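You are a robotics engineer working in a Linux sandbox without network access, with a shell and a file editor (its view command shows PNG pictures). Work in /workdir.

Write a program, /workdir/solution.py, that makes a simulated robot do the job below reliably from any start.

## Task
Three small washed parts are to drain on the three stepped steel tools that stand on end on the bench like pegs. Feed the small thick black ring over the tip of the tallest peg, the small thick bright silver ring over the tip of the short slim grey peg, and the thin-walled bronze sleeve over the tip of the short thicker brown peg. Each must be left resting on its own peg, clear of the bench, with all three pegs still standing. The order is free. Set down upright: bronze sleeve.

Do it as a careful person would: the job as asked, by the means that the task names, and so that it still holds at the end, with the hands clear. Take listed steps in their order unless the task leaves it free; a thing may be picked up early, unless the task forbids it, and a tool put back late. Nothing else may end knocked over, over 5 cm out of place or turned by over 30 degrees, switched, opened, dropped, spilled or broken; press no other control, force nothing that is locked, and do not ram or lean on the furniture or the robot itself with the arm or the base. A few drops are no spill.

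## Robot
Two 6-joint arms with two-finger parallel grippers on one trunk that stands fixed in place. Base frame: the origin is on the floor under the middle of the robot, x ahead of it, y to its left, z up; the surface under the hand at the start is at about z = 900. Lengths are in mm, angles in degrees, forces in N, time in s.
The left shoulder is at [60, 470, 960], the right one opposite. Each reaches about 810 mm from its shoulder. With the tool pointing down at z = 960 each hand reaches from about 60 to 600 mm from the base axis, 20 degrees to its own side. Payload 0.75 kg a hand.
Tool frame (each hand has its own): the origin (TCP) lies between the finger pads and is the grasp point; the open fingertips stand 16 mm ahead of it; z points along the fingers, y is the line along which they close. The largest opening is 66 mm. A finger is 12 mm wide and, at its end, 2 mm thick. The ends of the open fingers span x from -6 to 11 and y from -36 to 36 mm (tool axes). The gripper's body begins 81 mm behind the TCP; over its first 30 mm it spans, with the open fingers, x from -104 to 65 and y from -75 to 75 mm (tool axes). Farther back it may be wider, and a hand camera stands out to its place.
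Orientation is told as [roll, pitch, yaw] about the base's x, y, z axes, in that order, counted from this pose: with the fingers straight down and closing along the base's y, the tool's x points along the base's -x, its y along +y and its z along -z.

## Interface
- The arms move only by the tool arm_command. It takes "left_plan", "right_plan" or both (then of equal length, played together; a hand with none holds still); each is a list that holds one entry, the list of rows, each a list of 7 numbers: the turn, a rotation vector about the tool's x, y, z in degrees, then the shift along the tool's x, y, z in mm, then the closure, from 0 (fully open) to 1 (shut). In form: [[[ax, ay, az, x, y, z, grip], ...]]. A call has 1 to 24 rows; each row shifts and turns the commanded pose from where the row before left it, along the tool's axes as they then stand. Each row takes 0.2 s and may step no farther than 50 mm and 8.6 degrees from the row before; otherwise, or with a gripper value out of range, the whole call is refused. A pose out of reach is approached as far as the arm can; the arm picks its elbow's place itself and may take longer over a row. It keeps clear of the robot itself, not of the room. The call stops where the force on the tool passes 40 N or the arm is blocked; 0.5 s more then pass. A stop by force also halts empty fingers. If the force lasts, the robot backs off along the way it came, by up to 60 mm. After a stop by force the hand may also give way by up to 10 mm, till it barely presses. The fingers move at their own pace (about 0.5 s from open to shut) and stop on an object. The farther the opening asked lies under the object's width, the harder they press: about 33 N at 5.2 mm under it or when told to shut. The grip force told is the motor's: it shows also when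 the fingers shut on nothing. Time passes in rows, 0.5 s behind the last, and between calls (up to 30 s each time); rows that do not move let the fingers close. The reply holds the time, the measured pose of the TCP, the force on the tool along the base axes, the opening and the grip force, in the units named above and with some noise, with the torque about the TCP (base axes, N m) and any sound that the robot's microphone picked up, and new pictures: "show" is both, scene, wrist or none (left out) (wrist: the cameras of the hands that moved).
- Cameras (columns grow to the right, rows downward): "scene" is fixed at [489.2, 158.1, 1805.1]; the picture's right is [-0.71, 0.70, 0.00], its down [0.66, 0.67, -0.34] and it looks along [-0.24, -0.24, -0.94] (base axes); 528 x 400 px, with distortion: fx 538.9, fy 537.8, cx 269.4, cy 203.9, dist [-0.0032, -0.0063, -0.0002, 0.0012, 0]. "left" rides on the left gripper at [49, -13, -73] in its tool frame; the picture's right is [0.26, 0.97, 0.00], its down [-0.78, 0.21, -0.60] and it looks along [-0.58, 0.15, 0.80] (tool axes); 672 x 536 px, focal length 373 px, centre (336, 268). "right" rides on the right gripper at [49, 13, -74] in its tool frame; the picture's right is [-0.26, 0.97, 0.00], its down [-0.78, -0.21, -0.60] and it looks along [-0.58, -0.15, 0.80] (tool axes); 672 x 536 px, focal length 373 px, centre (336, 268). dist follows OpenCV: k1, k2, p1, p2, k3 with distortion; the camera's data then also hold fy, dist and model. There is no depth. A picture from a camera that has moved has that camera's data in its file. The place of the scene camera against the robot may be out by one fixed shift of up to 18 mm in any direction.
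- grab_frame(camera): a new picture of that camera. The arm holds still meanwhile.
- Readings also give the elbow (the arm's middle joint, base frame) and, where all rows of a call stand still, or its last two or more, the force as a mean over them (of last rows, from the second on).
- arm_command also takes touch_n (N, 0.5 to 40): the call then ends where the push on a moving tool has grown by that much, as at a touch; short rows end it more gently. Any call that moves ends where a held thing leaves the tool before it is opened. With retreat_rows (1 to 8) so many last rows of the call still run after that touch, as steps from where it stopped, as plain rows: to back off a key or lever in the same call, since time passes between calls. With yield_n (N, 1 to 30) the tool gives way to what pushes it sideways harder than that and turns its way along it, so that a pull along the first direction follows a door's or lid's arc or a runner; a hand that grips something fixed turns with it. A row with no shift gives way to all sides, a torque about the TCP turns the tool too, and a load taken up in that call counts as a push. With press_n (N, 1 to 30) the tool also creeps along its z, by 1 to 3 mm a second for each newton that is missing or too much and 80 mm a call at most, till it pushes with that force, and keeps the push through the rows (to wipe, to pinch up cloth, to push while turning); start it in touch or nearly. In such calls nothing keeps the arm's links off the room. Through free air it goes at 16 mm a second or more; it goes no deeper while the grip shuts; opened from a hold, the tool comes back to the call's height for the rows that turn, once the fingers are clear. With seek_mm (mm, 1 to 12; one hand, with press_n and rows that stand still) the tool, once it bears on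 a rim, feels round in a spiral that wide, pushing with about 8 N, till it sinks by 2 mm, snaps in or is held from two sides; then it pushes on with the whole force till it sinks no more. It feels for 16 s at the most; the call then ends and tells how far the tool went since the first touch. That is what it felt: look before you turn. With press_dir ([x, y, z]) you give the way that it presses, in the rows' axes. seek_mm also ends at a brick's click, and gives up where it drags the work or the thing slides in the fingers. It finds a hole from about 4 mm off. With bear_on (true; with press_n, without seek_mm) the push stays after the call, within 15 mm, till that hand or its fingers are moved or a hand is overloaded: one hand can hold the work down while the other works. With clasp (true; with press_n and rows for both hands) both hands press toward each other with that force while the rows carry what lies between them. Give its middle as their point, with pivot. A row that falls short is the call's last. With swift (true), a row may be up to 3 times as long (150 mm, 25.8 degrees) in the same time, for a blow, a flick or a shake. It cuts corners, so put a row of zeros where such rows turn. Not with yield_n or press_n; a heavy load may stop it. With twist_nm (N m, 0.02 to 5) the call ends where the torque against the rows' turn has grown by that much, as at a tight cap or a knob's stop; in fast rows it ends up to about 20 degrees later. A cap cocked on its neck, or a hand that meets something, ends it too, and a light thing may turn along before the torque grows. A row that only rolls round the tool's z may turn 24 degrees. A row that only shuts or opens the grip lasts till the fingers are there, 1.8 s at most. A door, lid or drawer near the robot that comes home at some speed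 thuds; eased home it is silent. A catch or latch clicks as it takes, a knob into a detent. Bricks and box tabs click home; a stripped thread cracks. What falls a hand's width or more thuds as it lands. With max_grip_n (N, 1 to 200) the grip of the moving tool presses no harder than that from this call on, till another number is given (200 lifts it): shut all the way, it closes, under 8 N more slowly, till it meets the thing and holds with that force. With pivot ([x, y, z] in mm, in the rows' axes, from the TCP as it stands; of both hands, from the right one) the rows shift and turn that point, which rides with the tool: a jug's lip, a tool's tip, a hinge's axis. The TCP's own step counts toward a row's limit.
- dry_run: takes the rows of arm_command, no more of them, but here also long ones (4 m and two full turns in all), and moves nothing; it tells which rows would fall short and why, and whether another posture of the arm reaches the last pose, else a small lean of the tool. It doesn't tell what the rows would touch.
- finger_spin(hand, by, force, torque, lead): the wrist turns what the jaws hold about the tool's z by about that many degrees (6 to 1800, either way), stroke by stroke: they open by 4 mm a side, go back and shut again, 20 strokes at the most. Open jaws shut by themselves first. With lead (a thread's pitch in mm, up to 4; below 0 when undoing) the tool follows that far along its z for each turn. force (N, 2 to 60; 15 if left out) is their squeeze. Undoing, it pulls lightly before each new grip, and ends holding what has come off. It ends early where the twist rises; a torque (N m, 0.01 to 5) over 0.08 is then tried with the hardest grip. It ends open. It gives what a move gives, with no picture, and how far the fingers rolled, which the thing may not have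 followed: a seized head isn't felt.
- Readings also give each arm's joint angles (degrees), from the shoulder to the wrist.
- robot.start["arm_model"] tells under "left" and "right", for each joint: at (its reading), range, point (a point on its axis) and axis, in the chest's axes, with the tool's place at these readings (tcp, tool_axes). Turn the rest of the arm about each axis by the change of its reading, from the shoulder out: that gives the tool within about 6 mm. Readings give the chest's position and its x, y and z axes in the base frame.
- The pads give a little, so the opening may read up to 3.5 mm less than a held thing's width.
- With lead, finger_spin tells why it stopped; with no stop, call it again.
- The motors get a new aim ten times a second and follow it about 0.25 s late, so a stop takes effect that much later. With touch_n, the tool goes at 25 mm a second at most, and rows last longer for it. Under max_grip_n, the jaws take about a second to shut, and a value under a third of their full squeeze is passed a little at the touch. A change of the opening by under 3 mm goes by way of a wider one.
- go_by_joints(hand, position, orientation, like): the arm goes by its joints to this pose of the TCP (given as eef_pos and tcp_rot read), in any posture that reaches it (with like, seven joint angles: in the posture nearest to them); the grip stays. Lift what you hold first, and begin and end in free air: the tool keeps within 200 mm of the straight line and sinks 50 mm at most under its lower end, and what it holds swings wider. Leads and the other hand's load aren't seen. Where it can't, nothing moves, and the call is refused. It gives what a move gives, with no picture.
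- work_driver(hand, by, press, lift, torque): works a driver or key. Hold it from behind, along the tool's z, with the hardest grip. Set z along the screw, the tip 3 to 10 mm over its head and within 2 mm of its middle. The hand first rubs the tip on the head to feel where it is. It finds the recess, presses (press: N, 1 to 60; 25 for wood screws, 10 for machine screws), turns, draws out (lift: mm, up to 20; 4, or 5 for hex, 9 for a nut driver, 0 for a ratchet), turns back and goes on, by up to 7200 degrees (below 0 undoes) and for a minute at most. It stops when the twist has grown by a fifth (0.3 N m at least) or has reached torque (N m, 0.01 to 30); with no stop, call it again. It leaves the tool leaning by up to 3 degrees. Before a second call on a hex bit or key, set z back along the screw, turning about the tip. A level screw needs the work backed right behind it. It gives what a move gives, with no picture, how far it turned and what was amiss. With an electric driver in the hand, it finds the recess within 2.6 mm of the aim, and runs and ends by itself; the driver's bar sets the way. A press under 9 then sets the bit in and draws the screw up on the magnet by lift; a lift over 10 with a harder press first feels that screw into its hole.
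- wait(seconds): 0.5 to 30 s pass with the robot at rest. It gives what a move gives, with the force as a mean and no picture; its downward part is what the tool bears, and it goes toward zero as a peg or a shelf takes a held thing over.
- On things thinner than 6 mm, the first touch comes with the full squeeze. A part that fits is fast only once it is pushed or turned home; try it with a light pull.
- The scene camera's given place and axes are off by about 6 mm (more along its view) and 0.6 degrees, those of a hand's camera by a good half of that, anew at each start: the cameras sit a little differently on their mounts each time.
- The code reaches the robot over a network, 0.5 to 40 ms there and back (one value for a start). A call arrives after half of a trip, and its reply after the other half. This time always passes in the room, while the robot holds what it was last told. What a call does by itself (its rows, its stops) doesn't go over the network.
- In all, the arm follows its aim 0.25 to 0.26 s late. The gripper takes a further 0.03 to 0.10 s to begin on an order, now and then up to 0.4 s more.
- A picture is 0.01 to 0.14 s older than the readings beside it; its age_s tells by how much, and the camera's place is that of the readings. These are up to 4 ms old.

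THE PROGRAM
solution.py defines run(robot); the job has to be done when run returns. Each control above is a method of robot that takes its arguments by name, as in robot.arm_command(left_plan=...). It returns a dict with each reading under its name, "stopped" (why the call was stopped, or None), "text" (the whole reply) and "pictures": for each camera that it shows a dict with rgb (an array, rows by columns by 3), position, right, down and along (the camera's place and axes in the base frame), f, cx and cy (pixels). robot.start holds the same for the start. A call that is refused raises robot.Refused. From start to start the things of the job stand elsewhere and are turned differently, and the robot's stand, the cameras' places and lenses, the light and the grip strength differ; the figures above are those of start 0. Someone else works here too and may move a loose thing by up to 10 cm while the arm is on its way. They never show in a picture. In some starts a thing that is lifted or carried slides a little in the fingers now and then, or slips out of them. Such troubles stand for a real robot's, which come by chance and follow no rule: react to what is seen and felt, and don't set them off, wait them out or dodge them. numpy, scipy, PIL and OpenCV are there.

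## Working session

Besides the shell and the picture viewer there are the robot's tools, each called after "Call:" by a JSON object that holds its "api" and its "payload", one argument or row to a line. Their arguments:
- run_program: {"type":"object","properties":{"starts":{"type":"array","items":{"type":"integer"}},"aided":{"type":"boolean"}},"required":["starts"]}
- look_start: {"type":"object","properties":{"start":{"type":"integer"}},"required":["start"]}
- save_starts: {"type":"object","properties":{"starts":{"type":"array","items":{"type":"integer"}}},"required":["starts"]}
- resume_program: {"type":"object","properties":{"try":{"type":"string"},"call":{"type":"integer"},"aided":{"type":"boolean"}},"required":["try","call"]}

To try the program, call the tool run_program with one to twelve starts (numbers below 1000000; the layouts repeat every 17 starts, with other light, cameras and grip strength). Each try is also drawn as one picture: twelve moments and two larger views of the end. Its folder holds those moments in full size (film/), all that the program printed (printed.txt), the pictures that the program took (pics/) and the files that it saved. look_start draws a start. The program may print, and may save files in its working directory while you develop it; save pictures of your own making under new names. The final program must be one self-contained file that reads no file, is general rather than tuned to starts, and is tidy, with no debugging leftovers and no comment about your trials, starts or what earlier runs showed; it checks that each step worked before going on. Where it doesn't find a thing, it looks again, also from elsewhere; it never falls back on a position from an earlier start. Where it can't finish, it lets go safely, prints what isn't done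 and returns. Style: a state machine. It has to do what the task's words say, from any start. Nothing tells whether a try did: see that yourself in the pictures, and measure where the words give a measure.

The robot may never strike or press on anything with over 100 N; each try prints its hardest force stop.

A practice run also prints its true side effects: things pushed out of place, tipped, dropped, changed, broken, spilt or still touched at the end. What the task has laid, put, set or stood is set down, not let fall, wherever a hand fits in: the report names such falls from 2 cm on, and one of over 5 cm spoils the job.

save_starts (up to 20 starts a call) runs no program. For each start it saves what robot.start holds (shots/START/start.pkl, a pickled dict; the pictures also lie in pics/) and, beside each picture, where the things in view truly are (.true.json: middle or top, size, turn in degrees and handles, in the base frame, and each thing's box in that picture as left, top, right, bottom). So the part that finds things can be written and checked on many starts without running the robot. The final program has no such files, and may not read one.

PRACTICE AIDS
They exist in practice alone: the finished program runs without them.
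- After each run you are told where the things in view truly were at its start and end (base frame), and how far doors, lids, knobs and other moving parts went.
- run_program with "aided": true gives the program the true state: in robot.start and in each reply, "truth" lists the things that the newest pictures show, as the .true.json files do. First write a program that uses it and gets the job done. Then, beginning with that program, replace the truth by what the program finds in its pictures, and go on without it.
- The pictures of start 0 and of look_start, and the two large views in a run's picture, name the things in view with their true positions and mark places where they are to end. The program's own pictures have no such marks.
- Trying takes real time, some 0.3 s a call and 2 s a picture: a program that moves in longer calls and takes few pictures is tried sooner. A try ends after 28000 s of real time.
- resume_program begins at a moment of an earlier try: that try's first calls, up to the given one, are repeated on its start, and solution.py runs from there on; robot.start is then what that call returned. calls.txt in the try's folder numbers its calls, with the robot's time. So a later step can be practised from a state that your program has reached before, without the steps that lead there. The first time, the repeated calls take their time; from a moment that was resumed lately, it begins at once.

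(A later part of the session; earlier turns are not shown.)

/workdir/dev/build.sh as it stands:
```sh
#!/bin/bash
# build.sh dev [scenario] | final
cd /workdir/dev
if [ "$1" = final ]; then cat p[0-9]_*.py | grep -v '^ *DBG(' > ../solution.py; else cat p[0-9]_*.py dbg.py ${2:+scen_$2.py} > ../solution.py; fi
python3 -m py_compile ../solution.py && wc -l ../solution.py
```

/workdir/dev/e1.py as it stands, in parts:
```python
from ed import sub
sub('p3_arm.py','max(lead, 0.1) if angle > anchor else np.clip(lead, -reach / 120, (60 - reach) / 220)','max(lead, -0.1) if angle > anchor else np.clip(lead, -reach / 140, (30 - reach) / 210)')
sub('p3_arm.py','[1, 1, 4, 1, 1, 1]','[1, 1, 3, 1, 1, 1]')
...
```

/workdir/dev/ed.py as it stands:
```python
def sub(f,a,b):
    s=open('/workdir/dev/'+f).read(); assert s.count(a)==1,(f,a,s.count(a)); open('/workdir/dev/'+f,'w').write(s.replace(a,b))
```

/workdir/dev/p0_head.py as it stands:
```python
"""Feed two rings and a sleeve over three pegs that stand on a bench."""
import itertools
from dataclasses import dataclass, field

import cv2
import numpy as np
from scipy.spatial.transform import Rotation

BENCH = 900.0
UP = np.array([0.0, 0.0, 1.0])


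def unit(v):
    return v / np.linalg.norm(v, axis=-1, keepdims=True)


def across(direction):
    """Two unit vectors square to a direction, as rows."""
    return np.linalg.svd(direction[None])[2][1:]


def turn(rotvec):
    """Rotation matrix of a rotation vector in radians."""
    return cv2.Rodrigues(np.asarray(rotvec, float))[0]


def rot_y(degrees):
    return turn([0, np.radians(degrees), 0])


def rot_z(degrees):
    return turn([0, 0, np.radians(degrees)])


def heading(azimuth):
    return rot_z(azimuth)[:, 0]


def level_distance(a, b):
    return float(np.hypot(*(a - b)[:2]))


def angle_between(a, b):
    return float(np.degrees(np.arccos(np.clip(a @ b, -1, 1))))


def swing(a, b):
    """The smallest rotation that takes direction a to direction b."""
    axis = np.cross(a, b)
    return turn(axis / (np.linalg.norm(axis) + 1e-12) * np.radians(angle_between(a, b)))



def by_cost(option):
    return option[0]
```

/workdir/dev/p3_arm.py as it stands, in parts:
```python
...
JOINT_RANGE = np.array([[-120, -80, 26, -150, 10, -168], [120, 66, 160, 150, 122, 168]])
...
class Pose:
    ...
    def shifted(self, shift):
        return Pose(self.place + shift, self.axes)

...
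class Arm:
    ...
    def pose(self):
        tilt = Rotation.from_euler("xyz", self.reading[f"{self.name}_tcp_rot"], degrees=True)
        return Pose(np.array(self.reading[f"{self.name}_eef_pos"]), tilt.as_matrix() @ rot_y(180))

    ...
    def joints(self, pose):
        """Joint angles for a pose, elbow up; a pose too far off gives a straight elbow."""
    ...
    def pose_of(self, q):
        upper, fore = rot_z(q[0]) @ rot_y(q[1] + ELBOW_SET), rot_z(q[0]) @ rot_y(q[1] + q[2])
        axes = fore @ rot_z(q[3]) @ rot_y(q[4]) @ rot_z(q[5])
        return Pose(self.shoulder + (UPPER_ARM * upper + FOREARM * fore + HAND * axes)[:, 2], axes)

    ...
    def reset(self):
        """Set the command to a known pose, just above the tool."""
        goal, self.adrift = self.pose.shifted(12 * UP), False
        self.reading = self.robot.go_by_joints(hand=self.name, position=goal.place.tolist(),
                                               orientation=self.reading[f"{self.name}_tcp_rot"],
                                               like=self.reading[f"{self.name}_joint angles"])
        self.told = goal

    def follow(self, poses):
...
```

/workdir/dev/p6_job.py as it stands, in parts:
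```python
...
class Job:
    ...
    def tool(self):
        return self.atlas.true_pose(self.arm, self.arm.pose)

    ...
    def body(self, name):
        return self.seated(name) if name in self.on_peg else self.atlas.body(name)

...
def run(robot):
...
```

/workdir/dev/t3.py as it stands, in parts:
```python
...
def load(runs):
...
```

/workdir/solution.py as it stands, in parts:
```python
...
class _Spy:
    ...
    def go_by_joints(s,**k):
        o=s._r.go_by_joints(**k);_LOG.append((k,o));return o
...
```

```bash
cd /workdir/dev && cat p6_job.py; cat dbg.py
```

```text
# ------------------------------------------------------------------ the job

SAG = 5.0 * UP
# Azimuth, reach, height and lean of an arm's resting place and of its lookouts.
PARK = (-5, 200, 1230, 15)
LOOKOUTS = [[(30, 210, 1230, 10), (58, 270, 1230, 14), (50, 410, 1200, 20)],
            [(5, 190, 1230, 5), (60, 170, 1230, 5), (68, 400, 1200, 18), (25, 390, 1200, 18)],
            [(0, 330, 1200, 14), (42, 320, 1180, 8), (58, 500, 1160, 28), (38, 520, 1160, 32)]]
WORK_MARGIN = (110, 250)  # beyond this much around where the things first stood, the bench is cluttered
MOST_PICKS, MOST_FEEDS, MOST_SEARCHES, MOST_STOPS = 10, 6, 5, 15


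@dataclass
class Plan:
    arm: Arm
    name: str
    body: Body        # the thing as it rests, its top at the end that is to be up
    axes: np.ndarray  # of the tool at the grip
    to_peg: bool      # otherwise the thing is to be stood on the bench


class Job:
    """The state machine: each state is a method that returns the next one."""

    def __init__(self, robot):
        self.arms = [Arm(robot, "right"), Arm(robot, "left")]
        self.atlas = Atlas()
        self.plan = None
        self.held = None     # the thing in the fingers, in the tool frame
        self.on_peg = set()
        self.homes = {}      # where each thing first stood
        self.refuted = {name: [] for name in SHAPES}  # where a closer look did not find it
        self.surveyed = False
        self.caution = 0.0   # extra height for travel after a stopped move
        self.picks = dict.fromkeys(SHAPES, 0)
        self.searches = dict.fromkeys(SHAPES, 0)
        self.feeds = self.stops = 0

    # ---- what is known

    @property
    def tool(self):
        return self.atlas.true_pose(self.arm, self.arm.pose)

    @property
    def peg(self):
        return self.atlas.body(PEG_OF[self.plan.name])

    @property
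    def slid(self):
        """How far the held thing has moved from its place in the fingers."""
        return np.linalg.norm((grip_point(self.held) - CLOSING_IN[-1])[[0, 2]])

    @property
    def missing(self):
        in_hand = {self.plan.name} if self.held else set()
        return [name for name in SHAPES if name not in self.atlas.known | self.on_peg | in_hand]

    @property
    def sought(self):
        return [name for name in self.missing if self.searches[name] < MOST_SEARCHES]

    def seated(self, part):
        peg = self.atlas.body(PEG_OF[part])
        return Body(SHAPES[part], peg.at(seat_height(peg)))

    def body(self, name):
        return self.seated(name) if name in self.on_peg else self.atlas.body(name)

    def stands(self, name):
        return name in self.atlas.known and self.atlas.body(name).upright

    def bodies(self, *without):
        return [self.body(name) for name in sorted(self.atlas.known | self.on_peg) if name not in without]

    def obstacles(self, *without):
        """The things, and the pegs that are lost from sight but may still be there."""
        lost = [name for name in self.missing if name in self.atlas.posture and name not in PEG_OF]
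        return self.bodies(*without) + [self.atlas.body(name) for name in lost]

    def in_work_area(self, place):
        if len(self.homes) < 4:
            return True
        homes = np.array(list(self.homes.values()))
        return all(np.abs(place - np.clip(place, homes.min(0), homes.max(0)))[:2] < WORK_MARGIN)

    def blockers(self, view, name):
        held = [(view.pose.carry(self.held), 1.5)] if self.held and name != self.plan.name else []
        return [(body, 2.5) for body in self.bodies(name)] + held

    # ---- seeing

    def look(self, *names):
        """Take a picture; return it and which of the named things, or of all, it confirms."""
        self.arm.rest(show="wrist")
        view = HandView(self.arm)
        self.atlas.turn_to(view)
        seen = {self.plan.name} if self.held and self.track_held(view) else set()
        for part, peg in PEG_OF.items():
            if not names and self.track_seated(view, part):
                seen |= {part, peg}
        nearest = sorted(self.atlas.known & set(names or SHAPES),
                         key=lambda name: np.linalg.norm(self.atlas.body(name).middle - view.eye))
        return view, seen | {name for name in nearest if self.track(view, name, name in names)}

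    def track(self, view, name, wanted):
        """Confirm a thing where it is expected; forget it if it should show there and doesn't."""
        body, blockers = self.atlas.body(name), self.blockers(view, name)
        shown, distance = view.share_shown(body, blockers), np.linalg.norm(body.middle - view.eye)
        if shown < (0.05 if wanted else 0.5) or distance > SIGHT:
            return False
        tilt = 1.5 if body.upright else 5.0
        fit = fit_body(view, body, blockers, 5.0, tilt)
        if fit.score > 0.6 and self.atlas.absorb(view, name, fit):
            return True
        fit = locate(view, body, min(8 + 3 * self.atlas.doubt(view, name), 35), blockers, 2 * tilt)
        if fit.score > (0.5 if body.upright else 0.45) and self.atlas.absorb(view, name, fit):
            return True
        if fit.score > 0.62 and fit.shown > 0.5 and self.atlas.absorb(view, name, fit, anew=True):
            return True
        DBG('MISS', name, round(shown, 2), round(distance), round(fit.score, 2))
        if shown > 0.7 and distance < 450 and name not in map(PEG_OF.get, self.on_peg):
            self.atlas.known.discard(name)
        return False

    def track_seated(self, view, part):
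        """Tell whether a part that is neither in the hand nor on the bench sits on its peg."""
        if not self.stands(PEG_OF[part]):
            self.on_peg.discard(part)
            return False
        if part not in self.on_peg and part not in self.missing:
            return False
        body, blockers = self.seated(part), self.blockers(view, part)
        shown, distance = view.share_shown(body, blockers), np.linalg.norm(body.middle - view.eye)
        if shown < 0.4 or distance > 400:
            return False
        doubt = self.atlas.doubt(view, PEG_OF[part])
        fit = locate(view, body, min(6 + 3 * doubt, 25), blockers)
        DBG('seated', part, round(shown, 2), round(distance), round(fit.score, 2), fit.body.middle - body.middle, round(doubt, 1))
        if fit.score > 0.6 and np.linalg.norm(fit.body.middle - body.middle) < 6 + 3 * doubt:
            self.on_peg.add(part)
            return True
        if shown > 0.55 and distance < 330:
            self.on_peg.discard(part)
        return False

    def track_held(self, view):
        guess, blockers = view.pose.carry(self.held), self.blockers(view, self.plan.name)
        fit = fit_body(view, guess, blockers, 4.0, 4.0, 8.0)
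        for degrees in sorted(range(-90, 91, 10), key=abs):
            if fit.score > 0.68 - abs(degrees) / 600:
                break
            rotation = turn(np.radians(degrees) * view.pose.axes[:, 1])
            slid = guess.moved(rotation, view.pose.place - rotation @ view.pose.place - 8 * UP)
            other = locate(view, slid, 24.0, blockers, 8.0)
            if other.score > fit.score + 0.04:
                fit = other
        DBG('held', round(fit.score, 2), round(fit.shown, 2), view.pose.take(fit.body).foot, view.pose.take(fit.body).axis * 57.3)
        if fit.score < 0.57:
            return False
        self.held = view.pose.take(fit.body)
        return True

    def merit(self, view, name, fit):
        """How far a fit can be trusted to be this thing."""
        merit = fit.score - 0.15 * (1 - fit.shown) - (0.06 if name in SHADE else 0)
        merit -= 0.1 * sum(level_distance(fit.body.middle, place) < 25 for place in self.refuted[name])
        if name in SHADE and set(SHADE) <= set(self.missing):
            merit -= 0.3 * (SHADE[name] * view.brightness(fit.body) < 0.08)
        if name == "bronze sleeve":
            merit -= 0.15 * (view.warmth(fit.body) < 0.14)
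        return merit

    def sightings(self, view, fallen=False):
        """What in this view may be a missing thing: merit, name, view, and body in the tool frame."""
        found = []
        for name in self.sought:
            last = self.atlas.left_at.get(name, self.homes.get(name))
            models = postures(SHAPES[name], fallen or name in self.atlas.posture)
            for fit in sweep(view, models, self.blockers(view, name), last):
                if fit.shown > 0.6 and self.in_work_area(fit.body.middle):
                    merit = self.merit(view, name, fit) + 0.15 * nearness(fit.body.middle, last)
                    found.append((merit, name, view, view.pose.take(fit.body)))
        return found

    def adopt(self, sightings, least):
        """Enter the best of the sightings into the map."""
        for merit, name, view, local in sorted(sightings, key=by_cost, reverse=True):
            if merit > least and name in self.missing:
                self.atlas.turn_to(view)
                fit = fit_body(view, view.pose.carry(local), self.blockers(view, name))
                alone = all(level_distance(fit.body.middle, b.middle) > 26 for b in self.bodies())
                DBG('adopt', name, round(merit, 2), fit.body.middle, fit.body.axis, alone)
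                if alone and fit.score > least - 0.12:
                    self.atlas.absorb(view, name, fit, anew=True)

    # ---- moving

    def travel(self, goal):
        command = self.atlas.true_pose(self.arm, goal, -1).shifted(SAG)
        self.go(command if self.arm.strain(command) < np.inf else goal)

    def go(self, command):
        """Go round or over the known things, and well over any peg whose place is not known."""
        if self.arm.adrift:
            self.arm.reset()
        unknown = [SHAPES[peg].height + 60 for peg in PEG_OF.values() if peg in self.missing]
        floor = BENCH + max(unknown + [self.caution + (70 if self.held else 100)])
        self.arm.follow(route(self.arm, self.arm.aim, command, self.obstacles(), self.held, floor))

    def park(self):
        goal = self.arm.station(*PARK)
        if np.linalg.norm(self.arm.aim.place - goal.place) > 20:
            self.go(goal)

    def use(self, arm):
        """Work with this arm, the other one resting out of its way."""
        if arm is not self.arm:
            self.park()
            self.arm = arm

    def overlook(self, place):
        """Bring a hand camera to where it looks down on a place."""
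        if level_distance(place, self.arm.shoulder) > 640:
            self.use(min(self.arms, key=lambda arm: level_distance(place, arm.shoulder)))
        distance = level_distance(place, self.arm.shoulder)
        reach = np.clip(distance - 120, 170, 480)
        lean = np.clip((distance - 400) / 12, 0, 24)
        self.go(self.arm.station(self.arm.azimuth(place) * self.arm.inward, reach, 1150, lean))

    def steer(self, goal):
        """Move the command by as much as the tool now lacks of the goal."""
        tool, aim = self.tool, self.arm.aim
        self.arm.move(Pose(aim.place + goal.place - tool.place, goal.axes @ tool.axes.T @ aim.axes))

    def sink(self, down, aside):
        """Lower the held thing by a step; the wrist, which has the least play, shifts it aside."""
        aim, height = self.arm.aim, self.arm.pose.place[2]
        body = self.tool.carry(self.held)
        tilt = np.cross(body.axis, settled(body).axis)
        righting = unit(tilt + 1e-9) * np.clip(0.3 * np.linalg.norm(tilt) - 0.008, 0, 0.008)
        swinging = np.cross(UP, aside) / (HAND * aim.axes[2, 2])
        self.arm.move(Pose(aim.place + aside - down * UP, turn(swinging + righting) @ aim.axes))
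        return down, height - self.arm.pose.place[2]

    def offset(self):
        """Height of the held part's rim over the peg's tip, and the level shift that centres it."""
        part, peg = self.tool.carry(self.held), self.peg
        gap = part.foot[2] - peg.top[2] - part.shape.bore * np.hypot(*part.axis[:2])
        aside = (peg.top - part.at(np.clip(-gap, 0, part.shape.height) / 2)) * [1, 1, 0]
        DBG('offset', round(gap, 1), aside[:2], part.axis[:2] * 57.3)
        return gap, aside

    def threaded(self):
        if not self.plan.to_peg:
            return False
        gap, aside = self.offset()
        return gap < -5 and np.linalg.norm(aside) < 6

    # ---- choosing

    def best_feeding(self, arm, part, held):
        """Cost and tool axes for putting a part, held so, on its peg."""
        if not self.stands(PEG_OF.get(part)):
            return np.inf, None
        peg = self.atlas.body(PEG_OF[part])
        return best_putting(arm, held, peg.at(seat_height(peg)), peg.shape.height - seat_height(peg),
                            cloud(self.obstacles(part, PEG_OF[part])))

    def best_standing(self, arm, name, held, origin):
        """Cost, tool axes, spot and tilt for standing a held thing where the bench is bare."""
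        others, best = self.obstacles(name), (np.inf, None, None, None)
        points, home = cloud(others), self.homes.get(name, origin.middle)
        spots = [np.r_[origin.middle[:2], BENCH], *self.homes.values()]
        for tilt, spot in itertools.product(safe_tilts(held.shape), spots):
            room = min([level_distance(spot, other.middle) for other in others] + [90])
            cost = (tilt / 5 + ((90 - room) / 15) ** 2
                    + level_distance(spot, home) / (100 if name in PEG_OF else 10))
            if cost < best[0] and (room > 50 or spot is spots[0]):
                awkward, axes = best_putting(arm, tipped(held, tilt), spot, 0, points)
                best = min(best, (cost + awkward, axes, spot, tilt), key=by_cost)
        return best

    def upside_down(self, name, body):
        """The sleeve's ends look alike, but its top topples away from where it came down."""
        toppled = body.middle - self.atlas.left_at.get(name, body.foot)
        return name == "bronze sleeve" and body.axis @ toppled < 0

    def plans(self, name):
        """Costs and plans for bringing a thing a step nearer to where it is to end."""
        body, points = self.atlas.body(name), cloud(self.obstacles(name))
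        for arm in self.arms:
            for cost, axes, gripped in grips(arm, body, points):
                if cost == np.inf:
                    continue
                cost += self.picks[name] + 12 * self.upside_down(name, gripped)
                held = closing_in(gripped, axes)[-1].take(gripped)
                feeding = self.best_feeding(arm, name, held)[0] if body.upright else np.inf
                if feeding < np.inf:
                    yield cost + feeding, Plan(arm, name, gripped, axes, True)
                    continue
                standing, _, spot, _ = self.best_standing(arm, name, held, body)
                if standing < np.inf and not (body.upright and level_distance(spot, body.foot) < 30):
                    yield cost + standing + (20 if body.upright else -5), Plan(arm, name, gripped, axes, False)

    # ---- states

    def begin(self):
        for self.arm in self.arms:
            self.park()
        return self.search

    def survey(self):
        """Look at every thing where it was last."""
        unseen, found = set(self.atlas.posture), []
        while unseen:
            name = min(sorted(unseen), key=lambda n: level_distance(self.body(n).middle, self.tool.place))
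            self.overlook(self.body(name).middle)
            view, seen = self.look()
            missing = set(self.missing)
            found += self.sightings(view)
            self.adopt(found, 0.6)
            unseen -= seen | {name} | (missing - set(self.missing))
        return self.search

    def search(self):
        """Look over the bench from more and more places until nothing is missing."""
        self.surveyed, found = True, []
        for lookouts, least in zip(LOOKOUTS, (0.6, 0.56, 0.52)):
            arms = sorted(self.arms, key=lambda arm: arm is not self.arm)
            for arm, lookout in itertools.product(arms, lookouts):
                if self.sought:
                    self.use(arm)
                    self.go(arm.station(*lookout))
                    found += self.sightings(self.look()[0], fallen=lookouts is LOOKOUTS[-1])
                    self.adopt(found, 0.66)
            self.adopt(found, least)
            for name in self.missing:
                self.searches[name] += 1
        return self.choose

    def choose(self):
        """Choose the thing, the arm and the grip that leave the most room."""
        if self.stops > MOST_STOPS:
            return self.withdraw
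        options = []
        for name in sorted(self.atlas.known):
            if self.stands(name):
                self.homes.setdefault(name, self.atlas.body(name).foot)
            if self.picks[name] < MOST_PICKS and (self.stands(PEG_OF.get(name)) or not self.stands(name)):
                options += self.plans(name)
        if not options:
            return self.withdraw if self.surveyed else self.survey
        self.plan = min(options, key=by_cost)[1]
        DBG('PLAN', self.plan.name, self.plan.arm.name, round(min(options, key=by_cost)[0], 1), round(angle_between(self.plan.axes[:, 2], -UP)), self.plan.to_peg)
        self.picks[self.plan.name] += 1
        self.use(self.plan.arm)
        return self.approach

    def approach(self):
        """Close in on the thing by stages, looking at each whether all is still in place."""
        name = self.plan.name
        before = {other: self.atlas.body(other) for other in self.atlas.known}
        for stage, move in enumerate([self.travel, self.steer, self.steer]):
            move(closing_in(self.plan.body, self.plan.axes)[stage])
            if name not in self.look()[1]:
                self.atlas.known.discard(name)
                self.refuted[name].append(self.plan.body.middle)
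            if set(before) - self.atlas.known:
                return self.survey
            body = self.atlas.body(name)
            body = body if body.axis @ self.plan.body.axis > 0 else body.flipped()
            if (angle_between(body.axis, self.plan.body.axis) > 12
                    or any(level_distance(self.atlas.body(n).middle, b.middle) > 15 for n, b in before.items())):
                return self.choose
            self.plan.axes = swing(self.plan.body.axis, body.axis) @ self.plan.axes
            self.plan.body = body
        return self.grasp

    def grasp(self):
        goal = closing_in(self.plan.body, self.plan.axes)[-1]
        self.surveyed, self.feeds, self.caution = False, 0, 0.0
        self.steer(goal.shifted(12 * UP))
        for _ in range(8):
            lack = goal.place - self.tool.place
            DBG('lack', lack)
            if np.abs(lack).max() < 1.6:
                break
            self.arm.move(self.arm.aim.shifted(np.clip(0.7 * lack, -5, 5)))
        self.atlas.known.discard(self.plan.name)
        if np.linalg.norm(goal.place - self.tool.place) > 6 or not self.arm.grip(2 * self.plan.body.shape.radius):
            return self.recover
        DBG('grip', self.arm.opening, self.arm.reading[self.arm.name + '_grip_force'], goal.place - self.tool.place)
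        self.held = self.tool.take(self.plan.body)
        self.held.foot[1] -= grip_point(self.held)[1]
        return self.lift

    def lift(self):
        """Lift the thing off the bench, away from its neighbours, and see how it sits in the fingers."""
        points = cloud(self.obstacles())
        shifts = [45 * UP] + [45 * UP + 25 * heading(azimuth) for azimuth in range(0, 360, 45)]
        shift = max(shifts, key=lambda s: min(clearance(self.tool.shifted(s), points, self.held), 30)
                    - 50 * (self.arm.strain(self.arm.aim.shifted(s)) == np.inf))
        self.arm.move(self.arm.aim.shifted(shift))
        seen = self.look(self.plan.name)[1]
        return self.carry if self.plan.name in seen and self.slid < 8 else self.lower

    def carry(self):
        """Bring the part over its peg, or give that up and stand the thing on the bench."""
        self.feeds += 1
        axes = self.best_feeding(self.arm, self.plan.name, self.held)[1]
        if not self.plan.to_peg or axes is None or self.feeds > MOST_FEEDS:
            return self.set_down
        self.travel(holding_upright(self.held, axes, self.peg.top + HOVER * UP))
        return self.align

    def align(self):
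        """Hold the part upright and centred, well over the peg's tip."""
        peg = PEG_OF[self.plan.name]
        for attempt in range(4):
            seen = self.look(peg)[1]
            if attempt and peg not in seen:
                self.atlas.known.discard(peg)
            if self.plan.name not in seen or self.slid > 14 or not self.stands(peg):
                return self.set_down
            gap, aside = self.offset()
            tilt = angle_between(self.tool.carry(self.held).axis, UP)
            if peg in seen and gap > 15 and np.linalg.norm(aside) < 4 and tilt < 1.5:
                break
            self.steer(holding_upright(self.held, self.tool.axes, self.peg.top + HOVER * UP))
        return self.feed

    def feed(self):
        """Sink steadily, so that no joint reverses: over the tip if well centred, and on to the seat."""
        peg, depth = PEG_OF[self.plan.name], self.peg.shape.height - seat_height(self.peg)
        checks, steps = [17, 6, -5, -16, -27, -38], []
        while not stalled(steps):
            gap, aside = self.offset()
            if checks and gap < checks[0]:
                checks = [level for level in checks if level < gap]
                seen = self.look(peg)[1]
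                gap, aside = self.offset()
                limit = 1.1 + 0.2 * self.feeds + max(gap - 7, 0) / 2 + max(2.5 - gap, 0) / 2
                if gap > -2 and (len(seen) < 2 or np.linalg.norm(aside) > limit):
                    return self.back_off
            if gap + depth < 2:
                break
            steps.append(self.sink(np.clip(gap - 4 if gap > 6 else gap + depth - 1, 2, 4), 0.5 * aside))
        return self.release if self.threaded() else self.back_off

    def back_off(self):
        self.feeds += 1
        self.arm.move(self.arm.aim.shifted((HOVER + 8 - self.offset()[0]) * UP))
        return self.align if self.feeds <= MOST_FEEDS else self.set_down

    def set_down(self):
        """Hold the thing upright over a bare spot of the bench, or else as and where it was picked up."""
        self.plan.to_peg = False
        _, axes, spot, tilt = self.best_standing(self.arm, self.plan.name, self.held, self.plan.body)
        if axes is None:
            self.travel(closing_in(self.plan.body, self.plan.axes)[-1].shifted(40 * UP))
            return self.lower
        self.travel(holding_upright(tipped(self.held, tilt), axes, spot + 45 * UP))
        for _ in range(2):
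            if self.plan.name in self.look()[1]:
                self.steer(holding_upright(tipped(self.held, tilt), axes, spot + HOVER * UP))
        return self.lower

    def lower(self):
        """Sink until the bench takes the held thing over."""
        self.plan.to_peg, steps = False, []
        while len(steps) < 60:
            body = self.tool.carry(self.held)
            height = body.middle[2] - settled(body).middle[2]
            DBG('down', round(height, 1), body.axis[:2] * 57.3)
            if stalled(steps, expected=height < 5) or height < -8:
                break
            steps.append(self.sink(np.clip(height / 3, 2, 4), np.zeros(3)))
        return self.release

    def release(self):
        """Let go, draw back, and see that the thing has stayed."""
        name, body = self.plan.name, self.tool.carry(self.held)
        self.atlas.note(name, body)
        (self.on_peg if self.plan.to_peg else self.atlas.known).add(name)
        self.held = None
        self.arm.let_go()
        self.arm.move(self.arm.aim.shifted(12 * UP))
        self.steer(closing_in(body, self.tool.axes)[1])
        return self.choose if name in self.look()[1] and not self.sought else self.survey

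    def recover(self):
        """Carry on after a stopped move, a missed grip or a slip."""
        self.stops += 1
        if self.stops > MOST_STOPS + 5:
            return self.report
        if self.held and not self.arm.holding:
            tool = self.atlas.true_pose(self.arm, self.arm.pose_before_stop())
            self.atlas.note(self.plan.name, tool.carry(self.held))
            self.held = None
        else:
            self.caution = min(self.caution + 40, 120)
        if not self.held:
            self.arm.let_go()
            return self.survey if self.stops <= MOST_STOPS else self.withdraw
        if self.threaded():
            return self.release
        return self.carry if self.stops <= MOST_STOPS else self.lower

    def withdraw(self):
        self.park()
        return self.report

    def report(self):
        for part, peg in PEG_OF.items():
            if part not in self.on_peg:
                print(f"Not done: the {part} is not on the {peg}.")
            if not self.stands(peg):
                print(f"Not done: the {peg} is not seen standing.")


def run(robot):
    job = Job(robot)
    state = job.begin
    while state:
        DBG('STATE', state.__name__)
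        try:
            state = state()
        except (Blocked, robot.Refused) as trouble:
            print(f"Interrupted in '{state.__name__}': {trouble}")
            state = job.recover


import pickle, time as _time
_F=open('dbg.txt','w');_LOG=[];_T0=_time.time();_CAP=1100;_T={}
def DBG(*a):
    with np.printoptions(precision=1,suppress=True,linewidth=200): print(len(_LOG),*a,file=_F,flush=True)
class _Spy:
    def __init__(s,r): s._r=r
    def __getattr__(s,n): return getattr(s._r,n)
    def go_by_joints(s,**k):
        o=s._r.go_by_joints(**k);_LOG.append((k,o));return o
    def arm_command(s,**k):
        if _time.time()-_T0>_CAP: raise SystemExit('dev time cap')
        o=s._r.arm_command(**k);_LOG.append((k,o))
        if o['stopped'] or 'heard' in o['text'] or 'out of reach' in o['text']: DBG('REPLY',o['stopped'],[l for l in o['text'].split('\n') if 'heard' in l or 'reach' in l])
        if o.get('truth') and o.get('pictures'):
            T={t['name']:t for t in o['truth']};_T.update(T)
            for a,b in (('dark spacer','stepped mandrel'),('steel spacer','puller collet'),('bronze bush','bush driver')):
                if a in T and b in _T and T[a]['centre'][2]>935 and o[list(o['pictures'])[0]+'_width']<55:
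                    d=np.subtract(_T[b]['centre'],T[a]['centre'])[:2]
                    if abs(d).max()<20 and np.linalg.norm(np.subtract(o[list(o['pictures'])[0]+'_eef_pos'],T[a]['centre']))<45: DBG('   TRUE',a,'gap',T[a]['foot_top_z'][0]-_T[b]['foot_top_z'][1],d,'tilt',T[a]['tilt'],_T[b]['tilt'])
        return o
_run=run
def run(robot):
    t=_time.time()
    try: _run(_Spy(robot))
    finally:
        pickle.dump((robot.start,_LOG),open('log.pkl','wb'));print('real',round(_time.time()-t),'cpu',round(_time.process_time()))
```

```bash
cd /workdir/runs && cat 015_start11/printed.txt | head -20; head -30 015_start11/dbg.txt; head -8 015_start11/calls.txt; python3 - <<'P'
import pickle
s,L=pickle.load(open('/workdir/runs/015_start11/log.pkl','rb'))
print({k:v for k,v in s.items() if k not in('pictures','arm_model','truth','text')})
print(s['arm_model']['right']['range'])
P
```

```text
Interrupted in 'begin': it found no way there; nothing moved
real 406 cpu 67
0 STATE begin
2 STATE recover
3 STATE survey
3 STATE search
5 adopt black ring 0.7 [506.8 247.5 916.6] [-0. -0.  1.] True
5 absorb black ring True 0.76 1.0 [ 0.   0.   2.9 -2.4 -1.5] 0.5
7 absorb black ring False 0.76 1.0 [-3.  -9.4  8.9 -0.7  0.5] 2.2
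7 adopt silver ring 0.71 [311.2  22.7 914.5] [0. 0. 1.] True
7 absorb silver ring True 0.77 1.0 [0.  0.  0.3 0.1 0.2] 0.0
9 absorb silver ring False 0.84 0.82 [ 0.7  4.9 -0.7 -0.3  0.1] 0.5
9 absorb black ring False 0.79 1.0 [-0.  -0.8  2.9 -0.5  0.2] 0.7
9 adopt tall peg 0.72 [444.8  86.6 982.4] [-0.  0.  1.] True
9 absorb tall peg True 0.72 1.0 [ 0.   0.   2.3 -0.5  0.2] 0.6
12 adopt brown peg 0.75 [ 396.1 -274.5  952.6] [-0.  0.  1.] True
12 absorb brown peg True 0.75 1.0 [ 0.   0.   5.9 -1.3  2.3] 1.3
14 seated bronze sleeve 1.0 371 0.32 [ -7.8  -4.7 -14.1] 9.8
14 absorb brown peg False 0.78 1.0 [ 4.7  0.1  3.1 -0.3  0.4] 0.5
14 absorb silver ring False 0.84 1.0 [-5.3  3.7 -0.7  0.   0.1] 0.2
14 absorb tall peg False 0.63 1.0 [-0.7 -0.2 -2.5  0.  -0.3] 2.0
14 adopt bronze sleeve 0.86 [ 333.2 -156.3  920.4] [0. 0. 1.] True
14 absorb bronze sleeve True 0.86 1.0 [ 0.   0.  -2.2  0.6  0.3] 0.4
16 absorb silver ring False 0.88 1.0 [-3.   1.9 -0.4 -0.1 -0.1] 0.6
16 absorb tall peg False 0.71 1.0 [-1.7  1.4 -0.8 -0.3  0.2] 1.2
16 adopt grey peg 0.74 [509.6  24.8 944.7] [0. 0. 1.] True
16 absorb grey peg True 0.74 1.0 [ 0.   0.  -0.9  0.1  0.1] 0.0
16 STATE choose
16 PLAN bronze sleeve right 0.1 28 True
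16 STATE approach
18 absorb bronze sleeve False 0.87 0.93 [-1.6  0.6  0.1 -0.1  0.2] 0.4
18 absorb brown peg False 0.76 0.7 [ 1.6  1.9  1.4 -0.7  0.4] 3.5
1 0.9 s go_by_joints
2 5.5 s arm_command
3 6.8 s arm_command
4 10.9 s arm_command
5 11.7 s arm_command
6 15.6 s arm_command
7 16.3 s arm_command
8 20.4 s arm_command
{'stopped': None, 'time': 0.0, 'left_eef_pos': [271.8, 102.0, 1178.7], 'left_tcp_rot': [0.5, 0.3, -0.1], 'left_ft_force': [-0.5, -0.8, 0.1], 'left_wrist_torque': [-0.02, 0.04, 0.02], 'left_width': 66.0, 'left_grip_force': 0.0, 'left_joint angles': [60.0, 25.0, 0.0, 30.2, 0.1, 125.5, 60.0], 'left_elbow': [150.0, 313.9, 1206.9], 'right_eef_pos': [255.3, -138.1, 1180.7], 'right_tcp_rot': [-0.6, 0.3, 0.1], 'right_ft_force': [-0.5, 0.0, -0.6], 'right_wrist_torque': [0.04, -0.03, -0.03], 'right_width': 66.0, 'right_grip_force': 0.0, 'right_joint angles': [59.5, 12.3, 0.0, 50.0, 0.0, 118.4, 59.4], 'right_elbow': [122.1, -364.9, 1241.1], 'chest position': [-0.2, 0.1, 960.0], 'chest axes': [[1.0, -0.0002, 0.0], [0.0002, 1.0, 0.0], [0.0, 0.0, 1.0]]}
[[-175.0, 175.0], [-104.0, 70.0], [0.0, 0.0], [2.0, 178.0], [-175.0, 175.0], [-105.0, 126.0], [-175.0, 175.0]]
```

```bash
cd /workdir/runs && awk '$1>=185 && $1<=250' 015_start15/dbg.txt | grep -v absorb | cut -c1-170 | head -120
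```

```text
187 seated silver ring 0.73 317 0.79 [-1.4  2.5 -0.5] 3.5
190 seated bronze sleeve 1.0 285 0.82 [-0.9  0.3  0.7] 2.3
190 STATE search
190 STATE choose
190 PLAN black ring left 4.0 28 True
191 STATE approach
193 seated silver ring 0.63 313 0.82 [-2.1  1.  -1.6] 4.1
195 seated silver ring 0.77 264 0.56 [-3.   2.3  0.9] 2.9
195 MISS grey peg 0.94 272 0.49
195 STATE survey
199 adopt grey peg 0.62 [502.8  15.6 946.8] [-0.  0.  1.] True
201 adopt grey peg 0.62 [504.1  16.9 947.9] [-0.  0.  1.] True
203 adopt grey peg 0.62 [504.5  17.4 948.3] [-0.  0.  1.] True
206 seated bronze sleeve 1.0 284 0.83 [ 0.9  1.4 -1.6] 1.9
206 adopt grey peg 0.62 [504.5  17.4 948.3] [-0.  0.  1.] True
206 STATE search
212 seated bronze sleeve 1.0 338 0.79 [-0.3  1.2  0.3] 4.5
219 adopt grey peg 0.65 [503.2  13.1 947.2] [-0. -0.  1.] True
219 adopt silver ring 0.61 [536.   44.4 929.3] [0. 0. 1.] True
225 MISS grey peg 0.71 475 0.5
227 MISS grey peg 0.98 461 0.41
236 seated bronze sleeve 1.0 320 0.86 [-3.4 -0.5 -0.2] 4.8
236 adopt silver ring 0.61 [538.4  43.5 929.3] [0. 0. 1.] True
236 adopt silver ring 0.59 [559.3 -29.1 913. ] [-0.  0.  1.] True
236 STATE choose
236 PLAN black ring left 5.0 28 True
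237 STATE approach
239 MISS grey peg 0.91 327 0.42
239 MISS silver ring 1.0 402 0.52
239 STATE survey
243 adopt grey peg 0.63 [504.4  14.6 945.3] [-0.  0.  1.] True
246 seated silver ring 0.48 334 0.87 [-1.4  0.5  0.5] 4.8
246 seated bronze sleeve 0.95 242 0.81 [-0.6  1.   0.4] 3.9
246 STATE search
246 STATE choose
246 PLAN black ring left 6.0 28 True
247 STATE approach
249 seated silver ring 0.63 314 0.82 [-1.9  0.2 -1.6] 4.0
```

```bash
cd /workdir/runs && awk '$1>=118 && $1<=150' 015_start20/dbg.txt | cut -c1-170 | head -90
```

```text
118 lack [-0.2 -0.  -4.1]
119 lack [-0.7 -0.4 -1.2]
120 grip 36.3 26.7 [-1.1  0.4  0.2]
120 STATE lift
122 held 0.8 0.64 [18.8 -1.2 28.4] [-28.2  -0.1 -49.9]
122 STATE carry
124 STATE align
125    TRUE bronze bush gap 20.0 [8. 1.] tilt 6 0
125 held 0.63 0.65 [20.2 -2.4 32.2] [-27.2   1.  -50.4]
125 absorb brown peg False 0.59 0.4 [ 8.1 -1.2 -8.3 -0.4  0.5] 10.0
125 offset 28.6 [9.7 1.7] [-0.1  0.4]
127    TRUE bronze bush gap 14.0 [1. 0.] tilt 5 0
127 held 0.68 0.65 [20.5 -1.6 31.1] [-26.7   1.  -50.7]
127 absorb brown peg False 0.63 0.36 [-5.  -1.1  8.1 -0.4 -0.7] 23.4
127 offset 18.6 [0.5 0.6] [-0.   0.9]
127 STATE feed
127 offset 18.6 [0.5 0.6] [-0.   0.9]
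128 offset 17.4 [-1.8 -1.2] [0.1 0.2]
129 offset 15.7 [-2.4 -1.3] [-0.2  0.1]
130    TRUE bronze bush gap 11.0 [-2. -1.] tilt 5 0
130 held 0.67 0.65 [20.2 -2.  31.2] [-26.    1.2 -51. ]
130 absorb brown peg False 0.61 0.32 [-1.9 -1.1  4.3  0.1 -0.8] 10.9
130 offset 13.2 [-3.5 -1.6] [-1.   0.1]
131 offset 8.9 [-1.4 -0.4] [-0.5  0.4]
132 offset 5.9 [-0.3  0.1] [-0.3  0.5]
133    TRUE bronze bush gap 3.0 [1. 1.] tilt 5 0
133 held 0.67 0.64 [19.9 -1.9 31.6] [-24.2   0.4 -52. ]
133 absorb brown peg False 0.67 0.35 [-1.  -0.4  2.5  0.2 -0.4] 4.3
133 offset 3.9 [-0.8 -0.3] [-1.8 -1.2]
134 offset -0.0 [-1.  -0.1] [-1.6 -1.1]
135 offset -3.8 [-0.9 -0. ] [-1.5 -1. ]
136 offset -8.1 [0.4 0.7] [-1.3 -0.8]
137    TRUE bronze bush gap -9.0 [2. 1.] tilt 4 0
137 held 0.72 0.63 [20.  -1.8 31.7] [-23.6  -0.2 -52.2]
137 absorb brown peg False 0.71 0.35 [-0.6 -0.7  1.   0.3 -0.5] 1.6
137 offset -9.0 [0.3 0.5] [-1.6 -1.5]
138 offset -12.0 [-0.1  0.2] [-1.5 -1.5]
139 offset -15.6 [0.2 0.2] [-1.2 -1.3]
140 offset -20.1 [-0.3 -0.1] [-1.2 -1.3]
141    TRUE bronze bush gap -20.0 [2. 0.] tilt 4 0
141 held 0.64 0.5 [14.6 -1.3 35.3] [-20.6  -0.6 -53.4]
141 absorb brown peg False 0.55 0.42 [ 0.3 -0.9  1.2  0.2 -0.6] 3.4
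141 offset -22.9 [-4.7 -3.8] [-3.8 -3.2]
141 offset -22.9 [-4.7 -3.8] [-3.8 -3.2]
141 STATE back_off
141 offset -22.9 [-4.7 -3.8] [-3.8 -3.2]
142 STATE align
143    TRUE bronze bush gap 31.0 [2. 1.] tilt 3 0
143 held 0.79 0.63 [19.5 -1.9 29.9] [-22.3  -0.  -52.8]
143 absorb brown peg False 0.68 0.32 [-0.9  0.4  1.3  0.1 -0.4] 1.1
143 offset 31.1 [ 1.1 -0.2] [-1.8 -1.4]
145    TRUE bronze bush gap 28.0 [ 0. -1.] tilt 1 0
145 held 0.76 0.63 [19.7 -1.8 29.4] [-22.1   0.  -52.9]
145 absorb brown peg False 0.69 0.36 [-0.7  0.1  1.   0.  -0. ] 0.8
145 offset 27.4 [-0.4 -0.8] [-0.3 -0.2]
145 STATE feed
145 offset 27.4 [-0.4 -0.8] [-0.3 -0.2]
146 offset 27.7 [-1.1 -0.6] [-0.5  0.1]
147 offset 25.4 [-1.5 -0.7] [-0.5  0.2]
148 offset 19.5 [-0.2 -0. ] [-0.2  0.3]
149 offset 16.1 [-0.7 -0.3] [-0.5  0.2]
150    TRUE bronze bush gap 16.0 [0. 0.] tilt 1 0
150 held 0.77 0.63 [19.7 -1.8 29.6] [-22.2  -0.  -52.8]
150 absorb brown peg False 0.72 0.38 [-0.  -0.1  0.5  0.1 -0.1] 0.3
150 offset 15.4 [-0.7 -0.4] [-0.4  0.3]
```

```bash
cd /workdir/runs && python3 - <<'P'
import glob,re,numpy as np
rows=[]
for f in sorted(glob.glob('01*/dbg.txt')+glob.glob('009*/dbg.txt')):
    done=set();cur=None;topeg=False;prev=None
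    for l in open(f):
        w=l.split()
        if w[1]=='PLAN': cur=w[2]
        if w[1]=='STATE':
            if w[2]=='release' and prev=='feed': done.add(cur)
            prev=w[2]
        if w[1]=='seated':
            n=[float(x) for x in re.findall(r'-?\d+\.?\d*',l)]
            rows.append((w[2] in done,w[2],n[1],n[2],n[3],np.linalg.norm(n[4:7]),n[7],f.split('/')[0],w[0]))
T=[r for r in rows if r[0]];F=[r for r in rows if not r[0]]
print(len(T),len(F))
for r in sorted(T,key=lambda r:r[4])[:15]: print(r)
print()
for r in sorted(T,key=lambda r:-(r[5]-3*r[6]))[:5]: print(r)
print()
for r in sorted(F,key=lambda r:-r[4])[:15]: print(r)
P
```

```text
292 47
(True, 'silver', 0.77, 263.0, 0.52, np.float64(4.405678154382138), 2.9, '015_start15', '251')
(True, 'silver', 0.77, 395.0, 0.52, np.float64(14.84082207965583), 5.4, '015_start23', '174')
(True, 'silver', 0.7, 258.0, 0.53, np.float64(4.207136793592526), 2.8, '015_start15', '172')
(True, 'silver', 0.8, 247.0, 0.56, np.float64(1.6522711641858305), 1.8, '010_start12', '72')
(True, 'silver', 0.77, 264.0, 0.56, np.float64(3.8858718455450894), 2.9, '015_start15', '195')
(True, 'silver', 0.77, 267.0, 0.58, np.float64(3.518522417151836), 2.9, '011_start15', '328')
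(True, 'silver', 0.77, 362.0, 0.64, np.float64(5.825804665451804), 7.1, '009_start1', '94')
(True, 'bronze', 0.83, 275.0, 0.64, np.float64(7.742092740338364), 2.4, '010_start30', '101')
(True, 'silver', 0.8, 247.0, 0.64, np.float64(1.5748015748023623), 1.7, '011_start15', '330')
(True, 'silver', 0.77, 268.0, 0.65, np.float64(1.307669683062202), 2.0, '010_start12', '70')
(True, 'black', 0.77, 249.0, 0.65, np.float64(0.7071067811865475), 3.6, '011_start16', '205')
(True, 'silver', 0.74, 242.0, 0.65, np.float64(2.6476404589747453), 1.4, '015_start15', '174')
(True, 'silver', 0.8, 310.0, 0.66, np.float64(8.907300376657341), 2.3, '009_start1', '96')
(True, 'black', 0.77, 317.0, 0.66, np.float64(14.362102910089456), 5.2, '009_start11', '126')
(True, 'silver', 0.62, 307.0, 0.66, np.float64(8.445708969648432), 3.1, '011_start12', '419')

(True, 'black', 0.5, 198.0, 0.93, np.float64(13.149524706239385), 2.0, '009_start10', '132')
(True, 'bronze', 0.43, 266.0, 0.88, np.float64(15.852129194527782), 3.7, '012_start15', '281')
(True, 'silver', 0.78, 355.0, 0.81, np.float64(9.954396013822235), 1.9, '010_start6', '111')
(True, 'black', 0.77, 356.0, 0.84, np.float64(11.971215477135143), 2.9, '009_start11', '65')
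(True, 'silver', 0.8, 310.0, 0.66, np.float64(8.907300376657341), 2.3, '009_start1', '96')

(False, 'silver', 0.45, 355.0, 0.77, np.float64(19.153328692423152), 4.2, '011_start16', '276')
(False, 'silver', 0.7, 298.0, 0.65, np.float64(32.43670760111143), 4.7, '009_start10', '128')
(False, 'silver', 0.61, 380.0, 0.65, np.float64(20.71352215341466), 4.1, '011_start16', '282')
(False, 'silver', 0.61, 382.0, 0.59, np.float64(22.55881202545914), 4.2, '011_start16', '240')
(False, 'silver', 0.55, 352.0, 0.57, np.float64(21.28309188064554), 4.8, '011_start16', '225')
(False, 'silver', 0.81, 396.0, 0.5, np.float64(20.986662431172807), 5.6, '009_start11', '142')
(False, 'black', 0.71, 371.0, 0.5, np.float64(37.56700680118127), 5.8, '012_start16', '20')
(False, 'silver', 0.59, 356.0, 0.48, np.float64(15.008664164408502), 4.9, '011_start12', '177')
(False, 'silver', 0.77, 347.0, 0.47, np.float64(22.230384612057435), 5.4, '009_start6', '125')
(False, 'black', 0.58, 360.0, 0.47, np.float64(33.03982445473947), 5.8, '011_start16', '34')
(False, 'silver', 0.77, 329.0, 0.46, np.float64(18.879088961070128), 4.6, '011_start15', '160')
(False, 'silver', 0.71, 388.0, 0.46, np.float64(22.167092727734957), 5.2, '012_start20', '461')
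(False, 'silver', 0.68, 299.0, 0.46, np.float64(19.226544151250895), 4.2, '012_start20', '484')
(False, 'silver', 0.71, 362.0, 0.45, np.float64(19.012890364171355), 4.0, '011_start12', '120')
(False, 'silver', 0.71, 361.0, 0.45, np.float64(18.497026788108407), 3.9, '011_start12', '153')
```

```bash
cd /workdir/dev && python3 - <<'P'
from ed import sub
sub('p3_arm.py','''        goal, self.adrift = self.pose.shifted(12 * UP), False
        self.reading = self.robot.go_by_joints(hand=self.name, position=goal.place.tolist(),
                                               orientation=self.reading[f"{self.name}_tcp_rot"],
                                               like=self.reading[f"{self.name}_joint angles"])
        self.told = goal
''','''        goal = self.pose_of(np.clip(self.joints(self.pose.shifted(12 * UP)), *JOINT_RANGE))
        tilt = Rotation.from_matrix(goal.axes @ rot_y(180)).as_euler("xyz", degrees=True)
        with contextlib.suppress(self.robot.Refused):
            self.reading = self.robot.go_by_joints(
                hand=self.name, position=goal.place.tolist(), orientation=tilt.tolist(),
                like=self.reading[f"{self.name}_joint angles"])
            self.told, self.adrift = goal, False
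''')
sub('p3_arm.py','"""Set the command to a known pose, just above the tool."""','"""Set the command to a known pose just above the tool, if the arm finds a way there."""')
sub('p0_head.py','import itertools\n','import contextlib\nimport itertools\n')
sub('p6_job.py','''        if fit.score > 0.6 and np.linalg.norm(fit.body.middle - body.middle) < 6 + 3 * doubt:
''','''        misplaced = np.linalg.norm(fit.body.middle - body.middle) / (6 + 3 * doubt)
        if fit.score - 0.35 * misplaced ** 2 > (0.46 if part in self.on_peg else 0.54):
''')
P
python3 - <<'P'
import sys,pickle,numpy as np,glob
sys.path.insert(0,'/workdir/dev')
import subprocess;subprocess.run(['/workdir/dev/build.sh','final'])
sys.path.insert(0,'/workdir')
import solution as S
from scipy.spatial.transform import Rotation
class R: pass
for f in sorted(glob.glob('/workdir/shots/*/start.pkl'))[:20]:
    r=R();r.start=pickle.load(open(f,'rb'))
    for n in('left','right'):
        a=S.Arm(r,n);q=a.joints(a.pose.shifted(12*S.UP));g=a.pose_of(np.clip(q,*S.JOINT_RANGE))
        print(f.split('/')[-2],n,np.round(q),np.round(g.place-a.pose.place),np.round(Rotation.from_matrix(g.axes@S.rot_y(180)).as_euler('xyz',degrees=True),1))
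P
```

```text
1440 ../solution.py
0 left [-60.  19.  37.   0. 125. -60.] [ 5. -8. 12.] [-1.6 -1.  -0.1]
0 right [ 60.  33.  11.  -0. 136.  60.] [ 22.  38. -49.] [-1.3  0.7  0.1]
1 left [  0. -17.  83.   0. 115.   0.] [ 0.  0. 12.] [-0.   0.4  0. ]
1 right [ 59.  12.  47.   0. 121.  59.] [ 0. -0. 12.] [-0.5  0.4  0.1]
10 left [ -0. -17.  82.   0. 115.  -0.] [ 0.  0. 12.] [0.1 0.3 0.1]
10 right [ 50.  10.  50.  -0. 120.  50.] [ 0. -0. 12.] [-0.5  0.3 -0. ]
11 left [-60.  33.  11.  -0. 136. -60.] [ 22. -38. -49.] [ 1.2  0.7 -0.1]
11 right [ 60.  14.  45.  -0. 122.  59.] [ 0.  0. 12.] [-0.6  0.3  0.1]
12 left [ -0. -17.  82.   0. 115.  -0.] [-0.  0. 12.] [0.1 0.4 0.1]
12 right [ 37.  -2.  66.   0. 116.  37.] [ 0.  0. 12.] [-0.2  0.3 -0. ]
13 left [-50.  13.  46.   0. 121. -50.] [ 0.  0. 12.] [0.4 0.3 0. ]
13 right [  0. -19.  88.  -0. 111.  -0.] [ 0.  0. 12.] [-0.1  0.5  0.1]
14 left [ -0. -17.  83.   0. 115.  -0.] [ 0.  0. 12.] [ 0.1  0.4 -0. ]
14 right [ 50.  12.  48.  -0. 121.  50.] [ 0.  0. 12.] [-0.4  0.3  0.1]
15 left [  0. -17.  82.  -0. 115.   0.] [-0.  0. 12.] [-0.1  0.5 -0.1]
15 right [ 59.  14.  45.   0. 122.  59.] [ 0. -0. 12.] [-0.3  0.4  0.1]
16 left [-60.  29.  19.   0. 132. -60.] [ 17. -30. -18.] [-2.2 -1.3  0. ]
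16 right [ 50.  13.  46.  -0. 121.  50.] [ 0.  0. 12.] [-0.4  0.3  0.1]
2 left [ -0. -17.  82.   0. 115.  -0.] [ 0.  0. 12.] [ 0.1  0.4 -0. ]
2 right [ 25. -23.  86.  -0. 117.  25.] [ 0. -0. 12.] [-0.2  0.2 -0.1]
3 left [ -0. -17.  83.   0. 115.  -0.] [-0.  0. 12.] [ 0.1  0.3 -0.1]
3 right [ 37.  -3.  67.   0. 116.  37.] [ 0.  0. 12.] [-0.3  0.5  0.1]
4 left [  0. -17.  83.  -0. 115.   0.] [-0.  0. 12.] [-0.1  0.4 -0. ]
4 right [ 37.  -4.  69.   0. 116.  37.] [-0.  0. 12.] [-0.3  0.5 -0. ]
5 left [  0. -17.  83.   0. 115.   0.] [ 0.  0. 12.] [0.  0.4 0. ]
5 right [ 24. -16.  80.   0. 116.  24.] [-0.  0. 12.] [-0.1  0.5  0.1]
6 left [-60.  23.  30.   0. 127. -60.] [ 10. -17.  13.] [-4.1 -2.5 -0. ]
6 right [ 60.  15.  44.  -0. 122.  59.] [ 0.  0. 12.] [-0.4  0.1  0.1]
7 left [-60.  23.  31.  -0. 127. -60.] [  9. -15.  13.] [-3.8 -2.2 -0. ]
7 right [ -0. -19.  88.   0. 111.   0.] [ 0.  0. 12.] [ 0.   0.3 -0.1]
8 left [ -0. -17.  82.  -0. 115.  -0.] [ 0.  0. 12.] [-0.   0.3  0.1]
8 right [ 50.  13.  46.  -0. 121.  50.] [ 0. -0. 12.] [-0.5  0.3 -0. ]
9 left [  0. -17.  83.  -0. 115.   0.] [ 0.  0. 12.] [-0.1  0.4 -0.1]
9 right [ 50.  10.  50.   0. 120.  50.] [ 0. -0. 12.] [-0.5  0.5  0. ]
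```

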